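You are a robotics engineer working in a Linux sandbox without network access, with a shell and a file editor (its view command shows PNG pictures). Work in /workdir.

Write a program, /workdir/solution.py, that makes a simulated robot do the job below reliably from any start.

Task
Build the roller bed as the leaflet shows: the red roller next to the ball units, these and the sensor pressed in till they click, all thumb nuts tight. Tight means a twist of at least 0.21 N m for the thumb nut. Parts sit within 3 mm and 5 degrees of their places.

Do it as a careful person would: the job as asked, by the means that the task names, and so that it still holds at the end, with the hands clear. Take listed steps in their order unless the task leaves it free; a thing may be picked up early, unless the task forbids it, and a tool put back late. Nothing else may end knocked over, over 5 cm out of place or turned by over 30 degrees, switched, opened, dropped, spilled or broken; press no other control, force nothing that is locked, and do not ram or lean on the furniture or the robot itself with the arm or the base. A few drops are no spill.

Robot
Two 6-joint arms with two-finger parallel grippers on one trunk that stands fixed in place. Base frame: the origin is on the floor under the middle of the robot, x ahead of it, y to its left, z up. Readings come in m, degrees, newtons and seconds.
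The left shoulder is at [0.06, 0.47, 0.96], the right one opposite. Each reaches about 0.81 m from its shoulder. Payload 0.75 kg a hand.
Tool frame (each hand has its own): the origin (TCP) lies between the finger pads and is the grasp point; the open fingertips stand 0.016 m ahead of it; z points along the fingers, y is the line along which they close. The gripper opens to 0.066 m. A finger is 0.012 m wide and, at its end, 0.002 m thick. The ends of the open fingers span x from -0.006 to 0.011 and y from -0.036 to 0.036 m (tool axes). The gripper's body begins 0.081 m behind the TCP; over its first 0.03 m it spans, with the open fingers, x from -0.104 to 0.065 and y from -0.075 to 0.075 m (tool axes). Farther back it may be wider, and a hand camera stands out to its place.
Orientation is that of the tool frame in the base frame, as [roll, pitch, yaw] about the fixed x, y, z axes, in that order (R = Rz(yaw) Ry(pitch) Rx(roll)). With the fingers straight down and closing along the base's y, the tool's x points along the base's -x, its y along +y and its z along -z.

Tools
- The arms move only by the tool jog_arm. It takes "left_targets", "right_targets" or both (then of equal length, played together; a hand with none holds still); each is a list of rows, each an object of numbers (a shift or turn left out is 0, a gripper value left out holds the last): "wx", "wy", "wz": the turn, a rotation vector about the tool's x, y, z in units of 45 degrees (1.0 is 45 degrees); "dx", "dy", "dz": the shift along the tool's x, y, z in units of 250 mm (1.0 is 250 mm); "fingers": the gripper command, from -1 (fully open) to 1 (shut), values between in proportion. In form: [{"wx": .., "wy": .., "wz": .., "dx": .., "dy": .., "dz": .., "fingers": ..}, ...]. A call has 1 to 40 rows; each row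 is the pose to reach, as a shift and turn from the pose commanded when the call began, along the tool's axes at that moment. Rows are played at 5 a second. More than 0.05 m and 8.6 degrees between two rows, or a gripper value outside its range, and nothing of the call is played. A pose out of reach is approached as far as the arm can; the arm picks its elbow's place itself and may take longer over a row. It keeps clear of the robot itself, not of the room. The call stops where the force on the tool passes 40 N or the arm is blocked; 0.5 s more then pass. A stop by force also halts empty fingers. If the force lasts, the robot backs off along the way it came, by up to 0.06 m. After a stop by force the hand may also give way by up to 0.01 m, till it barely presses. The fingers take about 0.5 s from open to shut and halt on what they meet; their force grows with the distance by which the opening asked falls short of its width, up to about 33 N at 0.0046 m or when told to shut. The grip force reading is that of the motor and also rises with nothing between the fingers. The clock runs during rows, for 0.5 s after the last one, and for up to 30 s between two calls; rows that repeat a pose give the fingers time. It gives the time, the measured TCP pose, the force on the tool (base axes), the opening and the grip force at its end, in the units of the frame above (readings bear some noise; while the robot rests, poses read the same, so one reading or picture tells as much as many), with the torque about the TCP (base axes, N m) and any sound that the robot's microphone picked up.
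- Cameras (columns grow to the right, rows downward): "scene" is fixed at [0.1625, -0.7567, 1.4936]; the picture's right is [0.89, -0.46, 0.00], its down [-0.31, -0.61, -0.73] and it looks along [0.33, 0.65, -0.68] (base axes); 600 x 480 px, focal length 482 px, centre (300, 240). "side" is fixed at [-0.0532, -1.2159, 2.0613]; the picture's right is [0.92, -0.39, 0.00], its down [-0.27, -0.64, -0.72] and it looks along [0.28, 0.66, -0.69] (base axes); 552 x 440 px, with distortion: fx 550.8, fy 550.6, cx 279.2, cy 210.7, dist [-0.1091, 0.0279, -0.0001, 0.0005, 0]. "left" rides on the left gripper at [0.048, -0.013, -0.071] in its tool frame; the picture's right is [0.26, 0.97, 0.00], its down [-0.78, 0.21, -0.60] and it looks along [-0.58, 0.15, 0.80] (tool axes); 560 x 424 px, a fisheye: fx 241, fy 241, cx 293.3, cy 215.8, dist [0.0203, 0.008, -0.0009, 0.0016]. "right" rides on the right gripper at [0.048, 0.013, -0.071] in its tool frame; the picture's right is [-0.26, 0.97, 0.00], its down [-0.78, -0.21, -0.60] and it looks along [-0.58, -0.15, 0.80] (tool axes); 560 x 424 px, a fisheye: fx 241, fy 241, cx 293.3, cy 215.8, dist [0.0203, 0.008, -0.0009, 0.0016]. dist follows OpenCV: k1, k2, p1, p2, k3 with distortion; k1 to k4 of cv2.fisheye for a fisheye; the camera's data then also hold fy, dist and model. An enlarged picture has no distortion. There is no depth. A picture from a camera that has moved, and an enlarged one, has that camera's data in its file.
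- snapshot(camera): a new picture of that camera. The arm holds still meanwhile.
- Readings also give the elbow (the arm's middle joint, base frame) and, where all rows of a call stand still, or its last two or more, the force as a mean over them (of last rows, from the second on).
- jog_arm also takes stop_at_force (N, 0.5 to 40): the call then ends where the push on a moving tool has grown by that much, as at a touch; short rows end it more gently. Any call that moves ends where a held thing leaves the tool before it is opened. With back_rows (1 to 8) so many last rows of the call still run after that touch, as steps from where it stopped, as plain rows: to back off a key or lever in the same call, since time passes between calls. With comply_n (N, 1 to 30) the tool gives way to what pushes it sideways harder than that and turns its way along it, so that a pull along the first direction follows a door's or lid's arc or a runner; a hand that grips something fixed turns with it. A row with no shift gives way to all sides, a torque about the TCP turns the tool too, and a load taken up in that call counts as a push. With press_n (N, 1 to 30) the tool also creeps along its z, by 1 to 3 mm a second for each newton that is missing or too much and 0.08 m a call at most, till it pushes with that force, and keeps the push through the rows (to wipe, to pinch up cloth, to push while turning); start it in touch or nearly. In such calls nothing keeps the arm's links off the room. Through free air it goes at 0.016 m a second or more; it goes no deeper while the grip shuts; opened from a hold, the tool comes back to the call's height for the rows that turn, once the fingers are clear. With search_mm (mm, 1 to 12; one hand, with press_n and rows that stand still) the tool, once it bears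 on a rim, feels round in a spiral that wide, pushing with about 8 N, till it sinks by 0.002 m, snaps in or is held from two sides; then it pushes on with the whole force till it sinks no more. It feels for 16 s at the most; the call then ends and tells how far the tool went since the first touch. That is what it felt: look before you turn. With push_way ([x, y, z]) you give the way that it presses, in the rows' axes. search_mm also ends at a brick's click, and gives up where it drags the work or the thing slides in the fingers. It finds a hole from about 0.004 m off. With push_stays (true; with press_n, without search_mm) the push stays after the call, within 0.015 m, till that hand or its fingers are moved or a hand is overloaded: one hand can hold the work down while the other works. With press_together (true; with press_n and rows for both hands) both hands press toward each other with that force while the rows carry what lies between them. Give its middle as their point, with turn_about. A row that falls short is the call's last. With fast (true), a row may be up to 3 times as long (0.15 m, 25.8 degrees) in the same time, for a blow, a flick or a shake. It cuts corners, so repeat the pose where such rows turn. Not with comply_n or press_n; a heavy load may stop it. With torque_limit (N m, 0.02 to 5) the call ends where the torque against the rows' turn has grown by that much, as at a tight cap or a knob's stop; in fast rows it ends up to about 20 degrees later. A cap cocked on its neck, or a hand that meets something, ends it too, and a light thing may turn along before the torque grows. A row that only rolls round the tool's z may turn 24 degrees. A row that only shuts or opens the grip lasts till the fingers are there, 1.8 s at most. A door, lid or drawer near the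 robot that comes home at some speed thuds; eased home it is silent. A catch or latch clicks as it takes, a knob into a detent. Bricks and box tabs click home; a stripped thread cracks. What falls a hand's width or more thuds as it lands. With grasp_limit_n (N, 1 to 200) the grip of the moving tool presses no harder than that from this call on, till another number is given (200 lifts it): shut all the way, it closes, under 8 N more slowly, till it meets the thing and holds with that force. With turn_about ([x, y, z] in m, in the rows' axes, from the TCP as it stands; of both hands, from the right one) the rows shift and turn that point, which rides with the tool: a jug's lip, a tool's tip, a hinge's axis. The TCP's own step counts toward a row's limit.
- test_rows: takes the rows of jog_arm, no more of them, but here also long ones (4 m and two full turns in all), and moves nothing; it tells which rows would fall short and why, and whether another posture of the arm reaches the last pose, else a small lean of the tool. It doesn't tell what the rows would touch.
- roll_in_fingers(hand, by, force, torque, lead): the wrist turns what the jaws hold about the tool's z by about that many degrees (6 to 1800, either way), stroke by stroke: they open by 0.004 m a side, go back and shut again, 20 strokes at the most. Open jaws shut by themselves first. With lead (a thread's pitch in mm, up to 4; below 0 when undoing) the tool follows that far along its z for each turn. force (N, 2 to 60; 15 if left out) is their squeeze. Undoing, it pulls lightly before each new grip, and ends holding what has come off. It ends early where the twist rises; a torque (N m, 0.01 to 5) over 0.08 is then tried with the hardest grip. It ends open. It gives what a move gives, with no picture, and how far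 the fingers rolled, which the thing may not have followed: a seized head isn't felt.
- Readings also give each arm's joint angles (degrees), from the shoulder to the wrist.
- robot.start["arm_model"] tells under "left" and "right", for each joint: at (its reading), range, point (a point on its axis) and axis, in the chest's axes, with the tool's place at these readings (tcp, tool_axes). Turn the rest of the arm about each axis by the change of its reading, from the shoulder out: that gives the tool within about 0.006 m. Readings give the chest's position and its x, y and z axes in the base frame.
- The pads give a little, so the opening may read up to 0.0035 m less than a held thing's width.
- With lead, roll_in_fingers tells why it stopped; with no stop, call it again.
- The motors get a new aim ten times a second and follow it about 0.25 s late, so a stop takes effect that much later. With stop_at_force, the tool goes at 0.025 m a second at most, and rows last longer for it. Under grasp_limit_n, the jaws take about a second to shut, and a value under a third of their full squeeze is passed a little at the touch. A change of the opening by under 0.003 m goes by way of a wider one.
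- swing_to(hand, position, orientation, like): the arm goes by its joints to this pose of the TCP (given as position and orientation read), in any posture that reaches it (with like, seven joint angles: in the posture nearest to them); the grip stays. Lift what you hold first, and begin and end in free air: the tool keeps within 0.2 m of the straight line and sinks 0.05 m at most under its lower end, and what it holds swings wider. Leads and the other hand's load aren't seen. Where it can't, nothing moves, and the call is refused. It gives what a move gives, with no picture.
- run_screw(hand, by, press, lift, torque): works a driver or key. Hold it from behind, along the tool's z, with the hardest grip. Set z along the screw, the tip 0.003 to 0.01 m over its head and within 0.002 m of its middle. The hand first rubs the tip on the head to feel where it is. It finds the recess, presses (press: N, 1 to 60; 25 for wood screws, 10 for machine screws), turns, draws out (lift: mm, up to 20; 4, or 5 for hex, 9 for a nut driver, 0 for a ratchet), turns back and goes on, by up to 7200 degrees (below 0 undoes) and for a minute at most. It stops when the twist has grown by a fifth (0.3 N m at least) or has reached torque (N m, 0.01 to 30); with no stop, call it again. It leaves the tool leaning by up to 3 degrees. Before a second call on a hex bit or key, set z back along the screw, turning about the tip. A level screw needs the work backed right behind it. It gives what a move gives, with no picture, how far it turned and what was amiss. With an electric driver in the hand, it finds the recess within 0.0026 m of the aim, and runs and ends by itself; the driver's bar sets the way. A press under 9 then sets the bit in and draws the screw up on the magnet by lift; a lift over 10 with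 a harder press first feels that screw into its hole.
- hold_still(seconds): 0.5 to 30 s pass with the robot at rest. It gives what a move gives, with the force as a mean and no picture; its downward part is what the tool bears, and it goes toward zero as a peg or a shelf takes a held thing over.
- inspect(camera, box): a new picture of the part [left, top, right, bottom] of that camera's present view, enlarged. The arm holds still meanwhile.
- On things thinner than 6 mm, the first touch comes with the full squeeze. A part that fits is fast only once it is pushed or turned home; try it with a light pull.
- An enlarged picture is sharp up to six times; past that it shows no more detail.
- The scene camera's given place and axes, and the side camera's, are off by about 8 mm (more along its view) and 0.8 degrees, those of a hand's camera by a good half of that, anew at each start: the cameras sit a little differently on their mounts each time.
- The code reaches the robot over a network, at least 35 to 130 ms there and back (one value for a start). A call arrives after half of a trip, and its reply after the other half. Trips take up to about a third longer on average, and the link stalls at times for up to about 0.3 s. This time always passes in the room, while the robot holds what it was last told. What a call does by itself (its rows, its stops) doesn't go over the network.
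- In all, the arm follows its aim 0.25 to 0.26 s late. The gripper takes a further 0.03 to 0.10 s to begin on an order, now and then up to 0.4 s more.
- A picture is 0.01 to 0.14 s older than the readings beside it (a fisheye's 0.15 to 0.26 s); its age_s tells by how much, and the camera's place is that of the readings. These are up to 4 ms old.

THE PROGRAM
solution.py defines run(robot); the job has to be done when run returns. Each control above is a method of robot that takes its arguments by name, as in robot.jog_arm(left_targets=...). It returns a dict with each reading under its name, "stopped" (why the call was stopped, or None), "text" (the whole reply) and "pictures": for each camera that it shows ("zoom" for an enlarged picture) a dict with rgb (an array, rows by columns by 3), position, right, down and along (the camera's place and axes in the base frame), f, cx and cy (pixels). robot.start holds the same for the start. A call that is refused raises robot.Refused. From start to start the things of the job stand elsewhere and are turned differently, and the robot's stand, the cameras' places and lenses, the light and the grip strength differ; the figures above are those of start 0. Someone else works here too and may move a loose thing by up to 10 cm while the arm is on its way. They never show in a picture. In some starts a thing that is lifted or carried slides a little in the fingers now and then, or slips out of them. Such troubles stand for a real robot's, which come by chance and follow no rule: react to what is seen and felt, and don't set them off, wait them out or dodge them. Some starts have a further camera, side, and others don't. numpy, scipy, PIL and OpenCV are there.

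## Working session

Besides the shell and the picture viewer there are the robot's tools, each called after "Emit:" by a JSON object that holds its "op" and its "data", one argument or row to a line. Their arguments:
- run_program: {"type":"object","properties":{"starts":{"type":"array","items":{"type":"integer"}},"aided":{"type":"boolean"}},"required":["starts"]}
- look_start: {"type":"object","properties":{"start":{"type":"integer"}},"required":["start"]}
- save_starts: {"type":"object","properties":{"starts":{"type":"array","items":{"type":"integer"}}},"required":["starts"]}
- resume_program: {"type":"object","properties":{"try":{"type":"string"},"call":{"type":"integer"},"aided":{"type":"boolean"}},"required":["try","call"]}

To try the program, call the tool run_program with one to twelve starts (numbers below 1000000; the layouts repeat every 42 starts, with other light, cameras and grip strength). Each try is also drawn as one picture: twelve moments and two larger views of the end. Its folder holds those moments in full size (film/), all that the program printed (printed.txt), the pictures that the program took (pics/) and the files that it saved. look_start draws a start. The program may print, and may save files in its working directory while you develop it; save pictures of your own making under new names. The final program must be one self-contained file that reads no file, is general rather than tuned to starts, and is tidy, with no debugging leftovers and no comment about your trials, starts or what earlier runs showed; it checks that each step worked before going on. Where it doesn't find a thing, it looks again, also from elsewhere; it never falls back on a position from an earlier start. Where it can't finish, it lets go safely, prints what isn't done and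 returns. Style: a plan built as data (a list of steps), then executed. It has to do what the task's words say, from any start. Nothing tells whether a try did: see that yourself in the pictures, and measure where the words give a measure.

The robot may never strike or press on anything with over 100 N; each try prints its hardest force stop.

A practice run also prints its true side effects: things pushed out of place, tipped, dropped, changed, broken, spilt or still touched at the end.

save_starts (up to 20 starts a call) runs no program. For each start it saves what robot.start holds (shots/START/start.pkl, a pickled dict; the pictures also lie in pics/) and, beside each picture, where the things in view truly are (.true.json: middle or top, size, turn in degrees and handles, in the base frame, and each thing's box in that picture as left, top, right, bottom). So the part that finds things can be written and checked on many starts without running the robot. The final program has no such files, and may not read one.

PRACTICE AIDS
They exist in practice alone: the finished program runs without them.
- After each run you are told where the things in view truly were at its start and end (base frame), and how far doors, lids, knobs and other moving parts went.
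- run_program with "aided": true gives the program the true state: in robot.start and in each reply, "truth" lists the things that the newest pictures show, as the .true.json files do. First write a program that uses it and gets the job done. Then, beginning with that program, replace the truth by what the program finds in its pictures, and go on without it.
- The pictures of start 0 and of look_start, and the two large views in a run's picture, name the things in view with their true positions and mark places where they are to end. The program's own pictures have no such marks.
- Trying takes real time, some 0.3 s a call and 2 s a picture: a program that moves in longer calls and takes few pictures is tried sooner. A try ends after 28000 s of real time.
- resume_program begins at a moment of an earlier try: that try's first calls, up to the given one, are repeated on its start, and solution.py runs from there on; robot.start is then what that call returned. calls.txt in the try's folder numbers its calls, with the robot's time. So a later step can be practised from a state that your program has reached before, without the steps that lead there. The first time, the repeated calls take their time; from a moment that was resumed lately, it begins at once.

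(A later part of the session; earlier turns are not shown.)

```bash
cd /workdir && ls && wc -l src/*.py && cat src/a_base.py src/b_vision.py
```

```text
__pycache__
build.sh
dev.py
exp
lg
lib.py
mock.py
mont.py
pics
py
runs
shots
show.py
solution.py
src
start0
tab.py
tmp
  104 src/a_base.py
  329 src/b_vision.py
  296 src/c_arm.py
  180 src/d_shapes.py
   90 src/e_calib.py
  192 src/f_cell.py
  289 src/g_sight.py
  155 src/h_plan.py
  302 src/i_skills.py
   36 src/j_main.py
 1973 total
"""Builds the roller bed: sensor, ball units, rollers, guide rails, thumb nuts."""
import contextlib
import copy
import functools

import cv2
import numpy as np
from scipy.spatial.transform import Rotation

MM = 0.001
DEG = np.pi / 180
UP = np.array([0.0, 0.0, 1.0])
HANDS = ("left", "right")
BENCH = 0.74


# ---------------------------------------------------------------- geometry

def unit(v):
    return v / (np.linalg.norm(v, axis=-1, keepdims=True) + 1e-12)


def norm(v):
    return float(np.linalg.norm(v))


def level(v):
    return unit(np.array([v[0], v[1], 0.0]))


def heading(v):
    return float(np.arctan2(v[1], v[0]))


def wrap(angle, period=2 * np.pi):
    return (angle + period / 2) % period - period / 2


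def rot_x(a):
    c, s = np.cos(a), np.sin(a)
    return np.array([[1.0, 0, 0], [0, c, -s], [0, s, c]])


def rot_y(a):
    c, s = np.cos(a), np.sin(a)
    return np.array([[c, 0, s], [0, 1.0, 0], [-s, 0, c]])


def rot_z(a):
    c, s = np.cos(a), np.sin(a)
    return np.array([[c, -s, 0], [s, c, 0], [0, 0, 1.0]])


def rot(vector):
    return cv2.Rodrigues(np.asarray(vector, float))[0]


def rotvec(matrix):
    return Rotation.from_matrix(matrix[:3, :3]).as_rotvec()


def rot_between(a, b):
    axis = np.cross(a, b)
    return rot(unit(axis) * np.arctan2(norm(axis), a @ b))


def pose(position=(0, 0, 0), turn=None):
    T = np.eye(4)
    T[:3, 3] = position
    if turn is not None:
        T[:3, :3] = turn
    return T


def inv(T):
    return pose(-T[:3, :3].T @ T[:3, 3], T[:3, :3].T)


def apply(T, points):
    return np.asarray(points, float) @ T[:3, :3].T + T[:3, 3]


def shifted(T, by):
    return pose(T[:3, 3] + by, T[:3, :3])


def nudged(T, twist):
    """T shifted by twist[:3] and turned about its own origin by twist[3:]."""
    return pose(T[:3, 3] + twist[:3], rot(twist[3:]) @ T[:3, :3])


def twist_between(A, B):
    return np.r_[B[:3, 3] - A[:3, 3], rotvec(B[:3, :3] @ A[:3, :3].T)]


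def turned_about(T, point, turn):
    return pose(point + turn @ (T[:3, 3] - point), turn @ T[:3, :3])


def axes_from(z, y):
    x = unit(np.cross(y, z))
    return np.column_stack([x, np.cross(unit(z), x), unit(z)])


# ---------------------------------------------------------------- pictures

GREY, GREEN, BLUE, RED, YELLOW = range(5)
CHANNELS = np.array([[0.58, 0.58, 0.58], [-1.4, 2.8, -1.4], [1.2, 0.0, -1.2]])


class View:
    """A picture, its lens and the camera's pose (x right, y down, z along)."""

    def __init__(self, picture):
        self.rgb = np.ascontiguousarray(picture["rgb"], dtype=np.uint8)
        self.focal = np.array([picture["f"], picture.get("fy", picture["f"])], float)
        self.centre = np.array([picture["cx"], picture["cy"]], float) - 0.5
        self.model = picture.get("model")
        self.dist = picture.get("dist")
        axes = np.column_stack([picture[k] for k in ("right", "down", "along")])
        self.pose = pose(picture["position"], Rotation.from_matrix(axes).as_matrix())
        self.usable = np.ones(self.rgb.shape[:2], np.uint8)
        if self.model == "fisheye":
            self.usable[:] = 0
            cv2.circle(self.usable, tuple(int(c) for c in self.centre), int(1.12 * self.focal[0]), 1, -1)
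        self._images, self._reduced = {}, {}

    @property
    def position(self):
        return self.pose[:3, 3]

    def at_scale(self, point, scale):
        """The same view with fewer, quieter pixels: about so many for each mm at that point."""
        own = self.focal[0] * MM / max((point - self.position) @ self.pose[:3, 2], 0.03)
        if self.model == "fisheye":
            own = self.focal[0] * MM / norm(point - self.position)
        times = round(2 * own / scale) / 2
        if times <= 1:
            return self
        if times not in self._reduced:
            small = self._reduced[times] = copy.copy(self)
            size = tuple(int(n / times) for n in self.usable.shape[::-1])
            small.rgb = cv2.resize(self.rgb, size, interpolation=cv2.INTER_AREA)
            small.usable = cv2.resize(self.usable, size, interpolation=cv2.INTER_NEAREST)
            ratio = np.divide(size, self.usable.shape[::-1])
            small.focal, small.centre = self.focal * ratio, (self.centre + 0.5) * ratio - 0.5
            small._images, small._reduced = {}, {}
        return self._reduced[times]

    def paint(self, image, points, value):
        """Fills in the outline of a convex body."""
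        outline = np.round(8 * np.clip(self.project(points), -3000, 3000)).astype(np.int32)
        cv2.fillConvexPoly(image, cv2.convexHull(outline), value, shift=3)

    def _bent(self, r):
        if self.model == "fisheye":
            a = np.arctan(r)
            return a * np.polyval([*self.dist[::-1], 1.0], a * a)
        if self.model:
            r2 = np.minimum(r * r, 1.0)
            return r * (1 + self.dist[0] * r2 + self.dist[1] * r2 * r2)
        return r

    def project(self, points):
        local = (np.asarray(points) - self.position) @ self.pose[:3, :3]
        flat = local[..., :2] / np.maximum(local[..., 2:], 1e-3)
        if self.model:
            r = np.linalg.norm(flat, axis=-1, keepdims=True) + 1e-9
            flat = flat * self._bent(r) / r
        return flat * self.focal + self.centre

    def rays(self, pixels):
        flat = (np.asarray(pixels, float) - self.centre) / self.focal
        seen = np.linalg.norm(flat, axis=-1, keepdims=True) + 1e-9
        table = np.tan(np.linspace(0, 1.45, 600))
        flat = flat * np.interp(seen, self._bent(table), table) / seen
        return unit(np.concatenate([flat, np.ones_like(seen)], -1)) @ self.pose[:3, :3].T

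    def on_plane(self, pixels, height):
        rays = self.rays(pixels)
        return self.position + rays * (height - self.position[2]) / np.minimum(rays[..., 2:], -1e-3)

    def shows(self, pixels, border=3):
        h, w = self.usable.shape
        u, v = np.round(pixels[..., 0]).astype(int), np.round(pixels[..., 1]).astype(int)
        inside = (u >= border) & (v >= border) & (u < w - border) & (v < h - border)
        return inside & (self.usable[np.clip(v, 0, h - 1), np.clip(u, 0, w - 1)] > 0)

    @property
    def tints(self):
        """For each pixel, which of the colours that tell the things apart it has."""
        if "tints" not in self._images:
            light = np.log(cv2.GaussianBlur(self.rgb, (0, 0), 0.8).astype(np.float32) + 8)
            r, b = light[..., 0] - light[..., 1], light[..., 2] - light[..., 1]
            self._images["tints"] = np.select([b > 0.22, b < -0.8, r > 0.5, (r + b < -0.2) & (np.abs(b + 0.2) < 0.22)],
                                              [BLUE, YELLOW, RED, GREEN], GREY).astype(np.uint8)
        return self._images["tints"]

    def smooth(self, sigma):
        """The picture blurred, on a scale that makes shade and light count alike and brings out faint tints."""
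        if sigma not in self._images:
            mixed = cv2.transform(20 * np.sqrt(self.rgb.astype(np.float32) + 15), CHANNELS)
            self._images[sigma] = cv2.GaussianBlur(mixed, (0, 0), sigma)
        return self._images[sigma]

    def steps_across(self, pixels, normals, offsets, sigma=0.8):
        """Strength of the colour step at these offsets along each normal, averaged along the edge."""
        image = self.smooth(sigma)
        along = normals[:, ::-1] * [1.5 * sigma, -1.5 * sigma]
        line = pixels[:, None] + normals[:, None] * np.r_[offsets[0] - 1, offsets, offsets[-1] + 1][:, None]
        colour = sum(sample(image, line + k * along[:, None]) for k in (-1, 0, 1)) / 3
        return np.linalg.norm(colour[:, 2:] - colour[:, :-2], axis=-1)


def sample(image, pixels, how=cv2.INTER_LINEAR):
    pixels = pixels.astype(np.float32)
    return cv2.remap(image, pixels[..., 0], pixels[..., 1], how, borderMode=cv2.BORDER_REPLICATE)


def box_points(xs, ys, zs, spacing=14):
    """Points on the faces of a box given in mm."""
    axes = [np.linspace(a, b, 2 + int(abs(b - a) / spacing)) for a, b in (xs, ys, zs)]
    points = np.stack(np.meshgrid(*axes), -1).reshape(-1, 3)
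    return points[((points == points.min(0)) | (points == points.max(0))).any(1)] * MM


class Shape:
    """Edges of a part, and the boxes and upright cylinders that can hide edges."""

    def __init__(self, spacing):
        self.spacing = spacing * MM
        self.points, self.tangents = np.zeros((0, 3)), np.zeros((0, 3))
        self.boxes, self.cylinders, self.barrels, self.balls = [], [], [], []

    def _add(self, points, tangents):
        self.points = np.vstack([self.points, points])
        self.tangents = np.vstack([self.tangents, unit(tangents)])

    def _fractions(self, length, least=1):
        n = max(least, int(round(length / self.spacing)))
        return (np.arange(n)[:, None] + 0.5) / n

    def lines(self, *corners):
        corners = np.array(corners, float) * MM
        for a, b in zip(corners, corners[1:]):
            points = a + (b - a) * self._fractions(norm(b - a))
            self._add(points, np.tile(b - a, (len(points), 1)))

    def circle(self, r, z, x=0, y=0):
        a = 2 * np.pi * self._fractions(2 * np.pi * r * MM, 16)[:, 0]
        self._add(np.c_[x + r * np.cos(a), y + r * np.sin(a), z + 0 * a] * MM, np.c_[-np.sin(a), np.cos(a), 0 * a])

    def box(self, xs, ys, zs):
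        self.boxes.append(np.sort(np.array([xs, ys, zs], float), axis=1).T * MM)

    def rectangle(self, xs, ys, z):
        self.lines(*[(xs[i], ys[j], z) for i, j in ((0, 0), (1, 0), (1, 1), (0, 1), (0, 0))])

    def rounded(self, half_x, half_y, r, z):
        corners = [(np.sign(np.cos(middle)) * (half_x - r) + r * np.cos(a),
                    np.sign(np.sin(middle)) * (half_y - r) + r * np.sin(a), z)
                   for middle in np.arange(45, 360, 90) * DEG for a in middle + np.linspace(-45, 45, 4) * DEG]
        self.lines(*corners, corners[0])

    def cylinder(self, r, z0, z1, x=0, y=0, outline=True):
        self.cylinders.append(np.array([x, y, r, z0, z1]) * MM)
        if outline:
            self.barrels.append(self.cylinders[-1])

    def edges(self, eye):
        """Points and tangents of the fixed edges and of the outlines seen from eye."""
        points, tangents = [self.points], [self.tangents]
        for x, y, r, z0, z1 in self.barrels:
            away = np.hypot(eye[0] - x, eye[1] - y)
            if away > 1.5 * r:
                z = z0 + (z1 - z0) * self._fractions(z1 - z0, 4)[:, 0]
                for side in (-1, 1):
                    a = heading(eye[:2] - (x, y)) + side * np.arccos(r / away)
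                    points.append(np.c_[0 * z + x + r * np.cos(a), 0 * z + y + r * np.sin(a), z])
                    tangents.append(np.tile(UP, (len(z), 1)))
        for z, r in self.balls:
            sight = eye - z * UP
            a = np.linspace(0, 2 * np.pi, 24, endpoint=False)
            ring = np.c_[np.cos(a), np.sin(a), 0 * a] @ rot_between(UP, unit(sight)).T
            k = r / norm(sight)
            points.append(z * UP + r * (k * unit(sight) + np.sqrt(1 - k * k) * ring))
            tangents.append(np.cross(unit(sight), ring))
        return np.vstack(points), np.vstack(tangents)

    def hides(self, points, eye, grow=-0.3 * MM):
        """Which of the points have a solid between them and the eye."""
        way = eye - points
        way[np.abs(way) < 1e-9] = 1e-9
        hidden = np.zeros(len(points), bool)
        for low, high in self.boxes:
            a, b = (low - grow - points) / way, (high + grow - points) / way
            hidden |= np.maximum(np.minimum(a, b).max(1), 0) < np.minimum(np.maximum(a, b).min(1), 1)
        for x, y, r, z0, z1 in self.cylinders:
            flat = points[:, :2] - (x, y)
            square = (way[:, :2] ** 2).sum(1)
            mid = -(flat * way[:, :2]).sum(1) / square
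            half = np.sqrt(np.maximum(mid ** 2 - ((flat ** 2).sum(1) - (r + grow) ** 2) / square, 0))
            a, b = (z0 - grow - points[:, 2]) / way[:, 2], (z1 + grow - points[:, 2]) / way[:, 2]
            enter = np.maximum(np.maximum(np.minimum(a, b), mid - half), 0)
            hidden |= enter < np.minimum(np.minimum(np.maximum(a, b), mid + half), 1)
        return hidden

    def solids(self):
        """For each solid, points spread over its surface."""
        points = [box_points(*(np.transpose(box) / MM)) for box in self.boxes]
        for x, y, r, z0, z1 in self.cylinders:
            points.append(np.array([(x + r * np.cos(a), y + r * np.sin(a), z) for a in np.arange(16) * np.pi / 8
                                    for z in np.linspace(z0, z1, 2 + int((z1 - z0) / 0.015))]))
        return points

    def distance(self, points):
        """Distance of the points from the solids, negative inside."""
        best = np.full(len(points), np.inf)
        gaps = [np.maximum(low - points, points - high) for low, high in self.boxes]
        gaps += [np.c_[np.hypot(points[:, 0] - x, points[:, 1] - y) - r,
                       np.maximum(z0 - points[:, 2], points[:, 2] - z1)] for x, y, r, z0, z1 in self.cylinders]
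        for gap in gaps:
            best = np.minimum(best, np.linalg.norm(np.maximum(gap, 0), axis=1) + np.minimum(gap.max(1), 0))
        return best


def visible_edges(view, shape, T, others=()):
    """The edge points of a shape at pose T that the view shows: own, pixel and pixel normal."""
    eye = apply(inv(T), view.position)
    own, tangents = shape.edges(eye)
    points = apply(T, own)
    pixels = view.project(points)
    keep = np.flatnonzero(view.shows(pixels))
    keep = keep[~shape.hides(own[keep], eye)]
    for other, place in others:
        back = inv(place)
        keep = keep[~other.hides(apply(back, points[keep]), apply(back, view.position), 0.0)]
    sight = unit(points[keep] - view.position)
    tangents = tangents[keep] @ T[:3, :3].T
    along = unit(view.project(points[keep] + 1e-4 * tangents) - pixels[keep])
    across = np.abs((sight * tangents).sum(1)) < 0.97
    return own[keep][across], pixels[keep][across], (along[:, ::-1] * [1, -1])[across]


def edge_score(views, shape, T, others=(), reach=1):
    """How well the pictures bear out the shape's edges (0 to 1), and how many points were tried."""
    marks = []
    for view in views:
        _, pixels, normals = visible_edges(view, shape, T, others)
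        if len(pixels):
            across = view.steps_across(pixels, normals, np.arange(-reach - 1, reach + 2))
            peaks = across[:, 1:-1] * (across[:, 1:-1] >= np.maximum(across[:, 2:], across[:, :-2]))
            along = view.steps_across(pixels, normals[:, ::-1] * [1, -1], np.zeros(1))[:, 0]
            marks.append(np.clip((peaks.max(1) - 1.5 * along - 3) / 9, 0, 1))
    marks = np.concatenate(marks) if marks else np.zeros(0)
    return (float(marks.mean()) if len(marks) else 0.0), len(marks)


class Fit:
    """A pose found from edges; information is the inverse covariance of its twist."""

    def __init__(self, T, information, score, count):
        self.pose, self.information, self.score, self.count = T, information, score, count


def fit_edges(views, shape, guess, spread, reaches=(8, 5, 3, 2), others=(), start=None):
    """Draws the shape's edges onto colour steps. spread: the guess's six sigmas or its covariance."""
    spread = np.asarray(spread, float)
    prior = np.diag(spread ** -2) if spread.ndim == 1 else np.linalg.inv(spread)
    T, information = guess if start is None else start, np.zeros((6, 6))
    for reach in reaches:
        rows, places, strengths = [], [], []
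        offsets = np.arange(-reach - 1, reach + 2)
        for view in views:
            own, pixels, normals = visible_edges(view, shape, T, others)
            if not len(own):
                continue
            g = view.steps_across(pixels, normals, offsets)
            before, here, after = g[:, :-2], g[:, 1:-1], g[:, 2:]
            peak = (here >= before) & (here > after)
            places.append(offsets[1:-1] + peak * 0.5 * (after - before) / np.maximum(2 * here - before - after, 1e-3))
            strengths.append(peak * np.clip(here - 3, 0, None) / (here + 12))
            points = apply(T, own)
            slope = np.stack([((view.project(points + 1e-5 * e) - pixels) * normals).sum(1) / 1e-5
                              for e in np.eye(3)], 1)
            rows.append(np.c_[slope, np.cross(points - T[:3, 3], slope)])
        if not rows:
            break
        J, places, strengths = np.vstack(rows), np.vstack(places), np.vstack(strengths)
        step, drift = np.zeros(6), twist_between(guess, T)
        noise = 0.5 * (1 + len(J) / 60)
        for sigma in np.maximum(np.array([0.7, 0.55, 0.4, 0.3, 0.25]) * reach, 0.7):
            weight = strengths * np.exp(-0.5 * ((places - (J @ step)[:, None]) / sigma) ** 2)
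            total = weight.sum(1)
            aim = (weight * places).sum(1) / (total + 1e-9)
            trust = total / (total + 0.25) / noise
            information = (J.T * trust) @ J
            step = np.linalg.solve(information + prior, (J.T * trust) @ aim - prior @ drift)
        T = nudged(T, step)
    return Fit(T, information, *edge_score(views, shape, T, others))


def search_edges(view, shape, poses, shifts, blur=2.5):
    """For each pose, the shift at which most of its edges meet edges of like direction; best first."""
    image = view.smooth(0.8)
    gx, gy = cv2.Sobel(image, cv2.CV_32F, 1, 0) / 4, cv2.Sobel(image, cv2.CV_32F, 0, 1) / 4
    xx, xy, yy = (gx * gx).sum(2), (gx * gy).sum(2), (gy * gy).sum(2)
    strength = np.log(np.sqrt(xx + yy) + 4)
    strength = np.clip((strength - cv2.GaussianBlur(strength, (0, 0), 2) - 0.08) / 0.25, 0, 1) * view.usable
    angle = 0.5 * np.arctan2(2 * xy, xx - yy)
    maps = np.array([cv2.GaussianBlur(strength * np.square(np.square(np.square(np.cos(angle - a)))), (0, 0), blur)
                     for a in np.float32(np.arange(8) * np.pi / 8)])
    maps = np.pad((maps - 0.5 * np.roll(maps, 4, 0))[:, 1:-1, 1:-1], ((0, 0), (1, 1), (1, 1)))
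    found = []
    for T in poses:
        eye = apply(inv(T), view.position)
        own, tangents = shape.edges(eye)
        keep = np.flatnonzero(~shape.hides(own, eye))
        keep = keep[::1 + len(keep) // 300]
        points = apply(T, own[keep])
        along = view.project(points + 1e-4 * tangents[keep] @ T[:3, :3].T) - view.project(points)
        kind = np.round(np.arctan2(-along[:, 0], along[:, 1]) / np.pi * 8).astype(int) % 8
        pixels = np.clip(np.round(view.project(points + shifts[:, None])), 0, np.array(maps.shape[:0:-1]) - 1)
        marks = maps[kind, pixels[..., 1].astype(int), pixels[..., 0].astype(int)].mean(1)
        found.append((marks.max(), shifted(T, shifts[marks.argmax()])))
    return [T for _, T in sorted(found, key=lambda item: -item[0])]


def grid(half_x, half_y, step):
    return np.array([(x, y, 0) for x in np.arange(-half_x, half_x + 1e-9, step)
                     for y in np.arange(-half_y, half_y + 1e-9, step)])
```

```bash
cd /workdir && cat src/c_arm.py src/d_shapes.py
```

```text
# ---------------------------------------------------------------- arms

UPPER_ARM = np.array([0.05955, 0.0, 0.3])
FOREARM = 0.3
WRIST_TO_TCP = 0.1997
JOINT_LOW = np.array([-100, -100, 18, -170, 10, -173]) * DEG
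JOINT_HIGH = np.array([170, 68.5, 170, 170, 123, 173]) * DEG
PLAY = np.array([0.14, 0.3, 0.42, 0.18, 0.25, 0.18]) * DEG   # how far friction keeps a joint behind its command
LOADED_PLAY = np.array([0.0, 0.07, 0.0, 0.0, 0.0, 0.0]) * DEG
SAG = np.array([0.0, 0.15, 0.14, 0.0, 0.0, 0.0]) * DEG       # droop for each N m of the arm's own weight
STIFFNESS = np.array([78.0, 255, 227, 50, 120, 10.4])        # N m per radian
FULL_OPENING = 0.066
ROW_TIME = 0.2
DOWN = rot_y(np.pi)
PAD = np.array([3.8, 0.0, 12.5]) * MM                        # where the fingertips pinch, in the tool frame


class Trouble(Exception):
    """A step did not work out."""


class Arm:
    """One arm. Its joint angles q are true ones: the readings plus the offsets found by calibration."""

    def __init__(self, robot, hand):
        self.robot, self.hand = robot, hand
        start = robot.start
        self.side = 1 if hand == "left" else -1
        self.signs = np.array([-self.side, 1, 1, -self.side, 1, -self.side])
        self.shoulder = np.round(np.add(start["chest position"], start["arm_model"][hand]["point"][1]), 3)
        self.offsets = np.zeros(6)
        self.drift = np.zeros(3)
        self.load, self.tip = 0.0, PAD
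        self.heard = ""
        self.take(start)
        self.lens = View(start["pictures"][hand])
        self.mount = self.given_mount = inv(self.forward(self.read)) @ self.lens.pose
        self.command, self.anchored = self.forward(self.read), False

    def chain(self, q):
        """The tool's pose, and a point on and the direction of each joint's axis."""
        waist = rot_z(q[0])
        fore = waist @ rot_y(q[1] + q[2])
        wrist = fore @ rot_z(q[3]) @ rot_y(q[4])
        elbow = self.shoulder + waist @ rot_y(q[1]) @ UPPER_ARM
        centre = elbow + fore[:, 2] * FOREARM
        tool = pose(centre + wrist[:, 2] * WRIST_TO_TCP, wrist @ rot_z(q[5]))
        points = np.array([self.shoulder, self.shoulder, elbow, centre, centre, centre])
        return tool, points, np.array([UP, waist[:, 1], waist[:, 1], fore[:, 2], wrist[:, 1], wrist[:, 2]])

    def forward(self, q):
        return self.chain(q)[0]

    def jacobian(self, q, point=None):
        tool, points, axes = self.chain(q)
        return np.vstack([np.cross(axes, (tool[:3, 3] if point is None else point) - points).T, axes.T])

    def weight_torques(self, q):
        tool, points, axes = self.chain(q)
        torques = np.zeros(6)
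        for mass, centre, n in ((0.8, 0.3 * points[1] + 0.7 * points[2], 2),
                                (0.75, 0.4 * points[2] + 0.6 * points[3], 3),
                                (0.75, apply(tool, (-0.012, 0, -0.11)), 6)):
            lever = centre - points[:n]
            torques[:n] += 9.81 * mass * (lever[:, 0] * axes[:n, 1] - lever[:, 1] * axes[:n, 0])
        return torques

    def solve_all(self, poses):
        """The joint angles for each of many tool poses; not-a-number where one is out of reach."""
        x, y, z = (poses[:, :3, 3] - poses[:, :3, 2] * WRIST_TO_TCP - self.shoulder).T
        upper, crook = norm(UPPER_ARM), np.arctan2(UPPER_ARM[0], UPPER_ARM[2])
        cosine = np.clip((x * x + y * y + z * z - upper ** 2 - FOREARM ** 2) / (2 * upper * FOREARM), -1, 1)
        waist, bend = np.arctan2(y, x), np.arccos(cosine)
        lean = np.arctan2(np.hypot(x, y), z) - np.arctan2(FOREARM * np.sin(bend), upper + FOREARM * cosine)
        c, s, cf, sf = np.cos(waist), np.sin(waist), np.cos(lean + bend), np.sin(lean + bend)
        M = np.array([[c * cf, s * cf, -sf], [-s, c, 0 * c], [c * sf, s * sf, cf]]).transpose(2, 0, 1) @ poses[:, :3, :3]
        q = np.column_stack([waist, lean - crook, bend + crook, np.arctan2(M[:, 1, 2], M[:, 0, 2]),
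                             np.arccos(np.clip(M[:, 2, 2], -1, 1)), np.arctan2(M[:, 2, 1], -M[:, 2, 0])])
        q[np.any((q - self.offsets < JOINT_LOW) | (q - self.offsets > JOINT_HIGH), axis=1)] = np.nan
        return q

    def solve(self, T):
        q = self.solve_all(T[None])[0]
        return None if np.isnan(q[0]) else q

    def strain(self, poses):
        """How awkward each pose is for the arm; infinite where too little leeway is left."""
        q = self.solve_all(poses) / DEG
        with np.errstate(invalid="ignore"):
            excess = np.column_stack([(50 - q[:, 2]) / 20, (q[:, 2] - 140) / 20, (45 - q[:, 4]) / 25,
                                      (q[:, 4] - 100) / 16, (np.abs(q[:, 3]) - 100) / 55, (np.abs(q[:, 5]) - 125) / 40])
            cost = (np.maximum(excess, 0) ** 2).sum(1) + np.abs(q[:, 3]) / 250 + np.abs(q[:, 5]) / 400
            return np.where(excess.max(1) < 1, cost, np.inf)

    def take(self, reply):
        """Notes a reply's readings; the pose read sharpens the rounded joint angles."""
        def reading(name):
            return reply[f"{self.hand}_{name}"]
        rough = np.delete(reading("joint angles"), 2) * self.signs * DEG
        seen = pose(reading("position"), Rotation.from_euler("xyz", reading("orientation"), degrees=True).as_matrix())
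        weights = np.repeat([6.0, 1.0], 3)
        A = np.vstack([self.jacobian(rough) * weights[:, None], np.eye(6)])
        gap = twist_between(self.forward(rough), seen) * weights
        self.read = rough + np.linalg.lstsq(A, np.r_[gap, np.zeros(6)], rcond=None)[0]
        self.opening = reading("opening")
        self.force = np.array(reply.get(f"{self.hand}_mean force", reading("wrist_force")), float)
        self.torque = np.array(reading("torque"), float)
        self.reply = reply
        self.heard += reply["text"]

    @property
    def q(self):
        return self.read + self.offsets

    @property
    def tool(self):
        return self.forward(self.q)

    def aim(self, q, push=None):
        """The command under which the joints rest at q free of friction, pushing with a wrench at the TCP."""
        wrench = np.r_[0, 0, self.load, 0, 0, 0] + (0 if push is None else push)
        return q - self.offsets - SAG * self.weight_torques(q) + self.jacobian(q).T @ wrench / STIFFNESS

    def joints_for(self, T):
        q = self.solve(T)
        if q is None:
            raise Trouble(f"a pose is out of the {self.hand} arm's reach")
        return q

    def along(self, path, opening=None, push=None, rest=1):
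        """Commands that lead the joints along a path, ahead of their friction, and leave them relaxed."""
        commands, last, lead = [], self.q, np.zeros(6)
        for q in path:
            lead = np.clip(lead + (q - last) / (0.06 * DEG), -1, 1)
            commands.append((self.aim(q, push) + lead * (PLAY + LOADED_PLAY * abs(self.weight_torques(q))), opening))
            last = q
        return commands + [commands[-1]] * rest + [(self.aim(last, push), opening)] * (rest > 0)

    def line(self, T, steps, begin=None):
        """Joint angles along the straight way to a pose."""
        begin = self.tool if begin is None else begin
        way = twist_between(begin, T)
        return [self.joints_for(nudged(begin, way * k / steps)) for k in range(1, steps + 1)]

    def steps_to(self, T, speed):
        way = twist_between(self.tool, T)
        return int(max(norm(way[:3]) / (speed * ROW_TIME), norm(way[3:]) / (7 * DEG))) + 1

    def miss(self, T):
        """How far the tip, the point of the hand or its load that matters, is from where this pose puts it."""
        return apply(T, self.tip) - apply(self.tool, self.tip)

    def anchor(self):
        """Makes the commanded pose known again after a stop. The hand has to be in free air."""
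        if not self.anchored:
            self.swing(self.aim(self.q))

    def swing(self, joints):
        T = self.forward(joints)
        self.take(self.robot.swing_to(
            hand=self.hand, position=T[:3, 3].tolist(), like=np.insert(joints * self.signs / DEG, 2, 0).tolist(),
            orientation=Rotation.from_matrix(T[:3, :3]).as_euler("xyz", degrees=True).tolist()))
        self.anchored, self.drift = not self.reply["stopped"], np.zeros(3)
        self.command = T if self.anchored else self.forward(self.read)

    def look(self, at=None, radius=0.05):
        """A picture of the hand camera; with at, an enlarged one of that radius round that point."""
        camera = self.tool @ self.mount
        if at is None:
            picture = self.robot.snapshot(camera=self.hand)["pictures"][self.hand]
        else:
            self.lens.pose = camera
            half = np.clip(self.lens.focal[0] * np.arctan2(radius, norm(at - camera[:3, 3])), 45, 150)
            size = np.array(self.lens.usable.shape[::-1])
            middle = np.clip(self.lens.project(at), half, size - half)
            box = [int(v) for v in np.r_[middle - half, middle + half]]
            picture = self.robot.inspect(camera=self.hand, box=box)["pictures"]["zoom"]
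        view = View(picture)
        view.pose, view.read = camera, self.read
        for piece in finger_pieces(self.opening, 1.0):
            view.paint(view.usable, apply(self.tool, piece), 0)
        return view


def play(commands, **options):
    """Plays lists of (joint command, opening), one for each arm, as rows. Returns why it was stopped."""
    arms = list(commands)
    most = (25.5 if options.get("fast") else 8.55) * DEG
    rows, last = [], [arm.command for arm in arms]
    for stage in zip(*commands.values()):
        goals = [shifted(arm.forward(joints), arm.drift) for arm, (joints, _) in zip(arms, stage)]
        ways = [twist_between(a, b) for a, b in zip(last, goals)]
        n = int(max(max(norm(way[:3]) / 0.048, norm(way[3:]) / (0.96 * most)) for way in ways)) + 1
        rows += [[(nudged(a, way * k / n), opening) for a, way, (_, opening) in zip(last, ways, stage)]
                 for k in range(1, n + 1)]
        last = goals
    while rows:
        moves = np.array([[twist_between(np.eye(4), inv(arm.command) @ goal) for arm, (goal, _) in zip(arms, row)]
                          for row in rows[:40]])
        jumps = np.linalg.norm(np.diff(moves[:, :, 3:], axis=0), axis=2).max(1, initial=0) > most
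        count = 1 + int(np.argmax(np.r_[jumps, True]))
        targets = {f"{arm.hand}_targets": [as_row(moves[k, i], rows[k][i][1]) for k in range(count)]
                   for i, arm in enumerate(arms)}
        reply = arms[0].robot.jog_arm(**targets, **options)
        for arm, (goal, _) in zip(arms, rows[count - 1]):
            arm.take(reply)
            arm.command = goal
            if reply["stopped"]:
                arm.command, arm.drift, arm.anchored = arm.forward(arm.read), np.zeros(3), False
        if reply["stopped"]:
            return reply["stopped"]
        rows = rows[count:]
    return None


def as_row(move, opening):
    row = dict(zip(("dx", "dy", "dz", "wx", "wy", "wz"), np.r_[move[:3] / 0.25, move[3:] / (45 * DEG)].tolist()))
    if opening is not None:
        row["fingers"] = float(np.clip(1 - 2 * opening / FULL_OPENING, -1, 1))
    return row


def move(commands, **options):
    stopped = play(commands, **options)
    if stopped:
        raise Trouble(stopped)


def glide(goals, speed=0.05, opening=None, push=None, rest=2):
    """Moves each tool straight to its goal."""
    steps = max(arm.steps_to(T, speed) for arm, T in goals.items())
    move({arm: arm.along(arm.line(T, steps), opening, push, rest) for arm, T in goals.items()})


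def set_fingers(arms, opening, rows=3, **options):
    move({arm: [(arm.aim(arm.q), opening)] * rows for arm in arms}, **options)


def settle(goals, across=0.6 * MM, upward=1.5 * MM, tries=6):
    """Corrects arms in free air till each tip is read that near its goal."""
    for _ in range(tries):
        commands = {}
        for arm, T in goals.items():
            miss = arm.miss(T)
            if norm(miss[:2]) > across or abs(miss[2]) > upward:
                arm.drift = np.clip(arm.drift + 0.3 * miss, -4 * MM, 4 * MM)
                commands[arm] = arm.along([arm.joints_for(T)], rest=2)
        if not commands:
            break
        move(commands)


def hull_points(corners, n=6):
    """Points on all lines between the corners of a convex body, in metres."""
    corners = np.array(corners, float) * MM
    i, j = np.triu_indices(len(corners), 1)
    return (corners[i] + (corners[j] - corners[i]) * np.linspace(0, 1, n)[:, None, None]).reshape(-1, 3)


# A finger's sections from the tip back, in mm of the tool frame: z, x from and to, y beyond half the opening.
FINGER = [(16, -1.1, 8.7, 0.1, 1.9), (-5, -8.7, 13, 2.2, 10.8), (-25, -16, 17, 4.2, 19.7),
          (-42, -22.3, 21, 6, 24), (-50, -26, 28, 6.5, 25), (-60, -26, 28, 6.5, 25), (-81, -22, 18, 7, 26)]


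def finger_pieces(opening, grow=0.0):
    return [hull_points([(x, side * (opening / MM / 2 + y), z + grow) for z, x0, x1, y0, y1 in pair
                         for x in (x0 - grow, x1 + grow) for y in (y0 - grow, y1 + grow)], 4)
            for side in (-1, 1) for pair in zip(FINGER, FINGER[1:])]


def finger_outline(opening):
    shape = Shape(2)
    for side in (-1, 1):
        inner = [(x0, side * (opening / MM / 2 + y0), z) for z, x0, _, y0, _ in FINGER[:4]]
        outer = [(x1, side * (opening / MM / 2 + y1), z) for z, _, x1, _, y1 in FINGER[:3]]
        shape.lines((outer[0][0], *inner[0][1:]), *inner)
        shape.lines(*outer)
    return shape


@functools.lru_cache(maxsize=None)
def hand_points(opening_mm):
    """Points on the hand in the tool frame, and the berth that each is given."""
    table = np.array(FINGER[::-1])
    fingers = []
    for z in np.r_[16:-14:-3, -14:-82:-8]:
        x0, x1, y0, y1 = (np.interp(z, table[:, 0], table[:, k]) for k in range(1, 5))
        fingers += [(x, side * (opening_mm / 2 + y), z) for x in np.linspace(x0, x1, 3 if z > 5 else 5)
                    for y in (y0, y1) for side in (-1, 1)]
    body = np.vstack([box_points((-30, 25), (-75, 75), (-110, -81), 20), box_points((40, 65), (-27, 27), (-92, -66)),
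                      box_points((-115, 20), (-22, 22), (-150, -100), 25),
                      box_points((-35, 35), (-35, 35), (-235, -150), 40)])
    fingers = np.array(fingers) * MM
    return np.vstack([fingers, body]), np.r_[0.03 * (0.016 - fingers[:, 2]), np.full(len(body), 3 * MM)]


# ---------------------------------------------------------------- the parts (mm; the frame's x points at its block)

SLOTS = [84, 32, -20, -72, -124]
STUD_X, STUD_Y, STUD_TOP = 150, 72, 72
WALL_TOP, BLOCK_TOP, HOLE_X, HOLE_Y = 45, 34, 140, 36
STEM, AXLE_HEIGHT, RAIL_HEIGHT = 10, 38, 14


def frame_shape():
    shape = Shape(5)
    shape.box((-180, 180), (-95, 95), (0, 6))
    shape.rectangle((-180, 180), (-95, 95), 6)
    shape.box((112, 168), (-61, 61), (6, BLOCK_TOP))
    for x in (112, 168):
        for z in (6, BLOCK_TOP):
            shape.lines((x, -61, z), (x, 61, z))
    ends = [-170] + [x + side * 4.5 for x in SLOTS[::-1] for side in (-1, 1)] + [170]
    for side in (-1, 1):
        ys = (side * 61, side * 83)
        shape.box((-170, 170), ys, (6, BLOCK_TOP))
        shape.rectangle((-170, 170), ys, 6)
        for x in (-170, 170):
            for y in ys:
                shape.lines((x, y, 6), (x, y, BLOCK_TOP))
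        for a, b in zip(ends[::2], ends[1::2]):
            shape.box((a, b), ys, (BLOCK_TOP - 1, WALL_TOP - 1.8))
            shape.box((a + 1.7, b - 1.7), ys, (BLOCK_TOP, WALL_TOP))
            shape.rectangle((a + 1.7, b - 1.7), ys, WALL_TOP)
            for x in (a, b):
                shape.lines((x, ys[0], BLOCK_TOP), (x, ys[0], WALL_TOP - 1.8), (x, ys[1], WALL_TOP - 1.8),
                            (x, ys[1], BLOCK_TOP))
        for x in SLOTS:
            shape.rectangle((x - 4.5, x + 4.5), ys, BLOCK_TOP)
        for x in (-STUD_X, STUD_X):
            shape.cylinder(2.7, WALL_TOP, STUD_TOP, x, side * STUD_Y)
            shape.circle(2.2, STUD_TOP, x, side * STUD_Y)
    shape.spacing = 1.5 * MM
    for y, r in ((-HOLE_Y, 9.2), (0, 6.1), (HOLE_Y, 9.2)):
        shape.circle(r, BLOCK_TOP, HOLE_X, y)
    return shape


def nut_shape():
    shape = Shape(1.2)
    a = np.linspace(0, 2 * np.pi, 65)
    r = 13.13 + 0.87 * np.cos(8 * a)
    for z in (4.25, 17):
        shape.lines(*np.c_[r * np.cos(a), r * np.sin(a), z + 0 * a])
    shape.cylinder(13.1, 4.25, 17, outline=False)
    shape.cylinder(8.6, 0, 4.25)
    for r, z in ((3.3, 17), (3.3, 0), (8.6, 0.4), (8.6, 4.2)):
        shape.circle(r, z)
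    return shape


def sensor_shape():
    shape = Shape(1.2)
    shape.cylinder(9, 10, 25.3)
    shape.cylinder(6, 0, 10)
    for r, z in ((5, 0), (6, 9.95), (9, 10), (9, 25.3), (8.1, 26.1), (4.95, 26.4)):
        shape.circle(r, z)
    return shape


def ball_unit_shape():
    shape = Shape(1.2)
    shape.cylinder(12, 10, 19.85)
    shape.cylinder(9, 1, 10)
    for r, z0, z1 in ((8, 0, 1), (7.85, 19.85, 22.6), (5, 22.6, 28.6)):
        shape.cylinder(r, z0, z1, outline=False)
    for r, z in ((8, 0), (9, 9.95), (12, 10), (12, 19.85), (7.85, 22.6)):
        shape.circle(r, z)
    shape.balls.append((22.3 * MM, 7.7 * MM))
    return shape


def roller_shape():
    shape = Shape(2.5)
    shape.cylinder(16, -59.2, 59.2)
    for side in (-1, 1):
        shape.cylinder(3.8, *sorted((side * 59.2, side * 75.3)))
        for r, z in ((16, 59.2), (14.4, 60.2), (3.8, 60.6), (3, 76)):
            shape.circle(r, side * z)
    return shape


def rail_shape():
    shape = Shape(3)
    shape.box((-162, 162), (-10, 10), (0, 14))
    shape.box((-165, 165), (-7, 7), (0, 14))
    for z in (0.2, 13.8):
        shape.rounded(165, 10, 4, z)
    for x in (-STUD_X, STUD_X):
        shape.circle(3.5, 14, x)
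    return shape


def board_shape():
    shape = Shape(5)
    shape.box((-101, 101), (-70, 70), (0, 16))
    shape.box((-105, 105), (-66, 66), (0, 16))
    for z in (0, 16):
        shape.rounded(105, 70, 8, z)
    for x, r in ((-60, 10), (0, 7), (60, 10)):
        shape.circle(r, 16, x, 35)
    return shape


def rest_shape():
    shape = Shape(5)
    shape.box((-122.5, 122.5), (-65, 65), (0, 5))
    shape.rounded(122.5, 65, 8, 5)
    for side in (-1, 1):
        for x in np.arange(-125, 126, 50):
            shape.box(np.clip((x - 12, x + 12), -117, 117), (side * 38, side * 50), (5, 11))
    return shape


def leaflet_shape():
    """The origin is the middle of its front foot; x points to its back."""
    shape = Shape(8)
    shape.lines((0, -210, 1), (0, 210, 1), (125, 210, 265), (125, -210, 265), (0, -210, 1))
    for k in range(12):
        shape.box((125 * (k + 1) / 12, 193), (-210, 210), (265 * k / 12, 265 * (k + 1) / 12))
    return shape


def backdrop_shape():
    """The wall behind the bench with its bins, from the middle of the frame and with a margin."""
    shape = Shape(8)
    shape.box((380, 420), (-900, 900), (0, 700))
    shape.box((260, 420), (-900, 900), (180, 700))
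    return shape


class Kind:
    """A sort of thing: its shape, how many there are, the colour and width of its first solid, and its weight."""

    def __init__(self, name, shape, count=1, colour=GREY, width=0.0, weight=0.0):
        self.name, self.shape, self.count, self.colour = name, shape, count, colour
        self.width, self.weight = width * MM, weight
        self.solids = shape.solids()
        self.skin = np.vstack(self.solids)
        self.low, self.high = self.skin.min(0), self.skin.max(0)
        self.middle = (self.low + self.high) / 2
        self.radius = float(np.linalg.norm(self.skin - self.middle, axis=1).max())


FRAME = Kind("frame", frame_shape())
BOARD = Kind("board", board_shape())
REST = Kind("roller rest", rest_shape())
LEAFLET = Kind("leaflet", leaflet_shape())
BACKDROP = Kind("backdrop", backdrop_shape())
SENSOR = Kind("sensor", sensor_shape(), 1, YELLOW, 18, 0.2)
BALL_UNIT = Kind("ball unit", ball_unit_shape(), 2, GREY, 24, 0.5)
NUT = Kind("thumb nut", nut_shape(), 4, BLUE, 27, 0.2)
RED_ROLLER = Kind("red roller", roller_shape(), 1, RED, 31.5, 1.5)
STEEL_ROLLER = Kind("steel roller", RED_ROLLER.shape, 4, GREY, 31.5, 1.5)
RAIL = Kind("guide rail", rail_shape(), 2, GREY, 20, 1.0)
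PEGS, ROLLERS = (SENSOR, BALL_UNIT), (RED_ROLLER, STEEL_ROLLER)
SMALL = (NUT, *PEGS)


class Thing:
    def __init__(self, kind, T):
        self.kind, self.pose, self.built_in = kind, T, False

    @property
    def middle(self):
        return apply(self.pose, self.kind.middle)

    def distance(self, points, within=0.03):
        """The points' distances from the thing, as far as they are under the given one."""
        own, distances = apply(inv(self.pose), points), np.full(len(points), within)
        near = np.all((own > self.kind.low - within) & (own < self.kind.high + within), axis=1)
        if near.any():
            distances[near] = np.minimum(self.kind.shape.distance(own[near]), within)
        return distances
```

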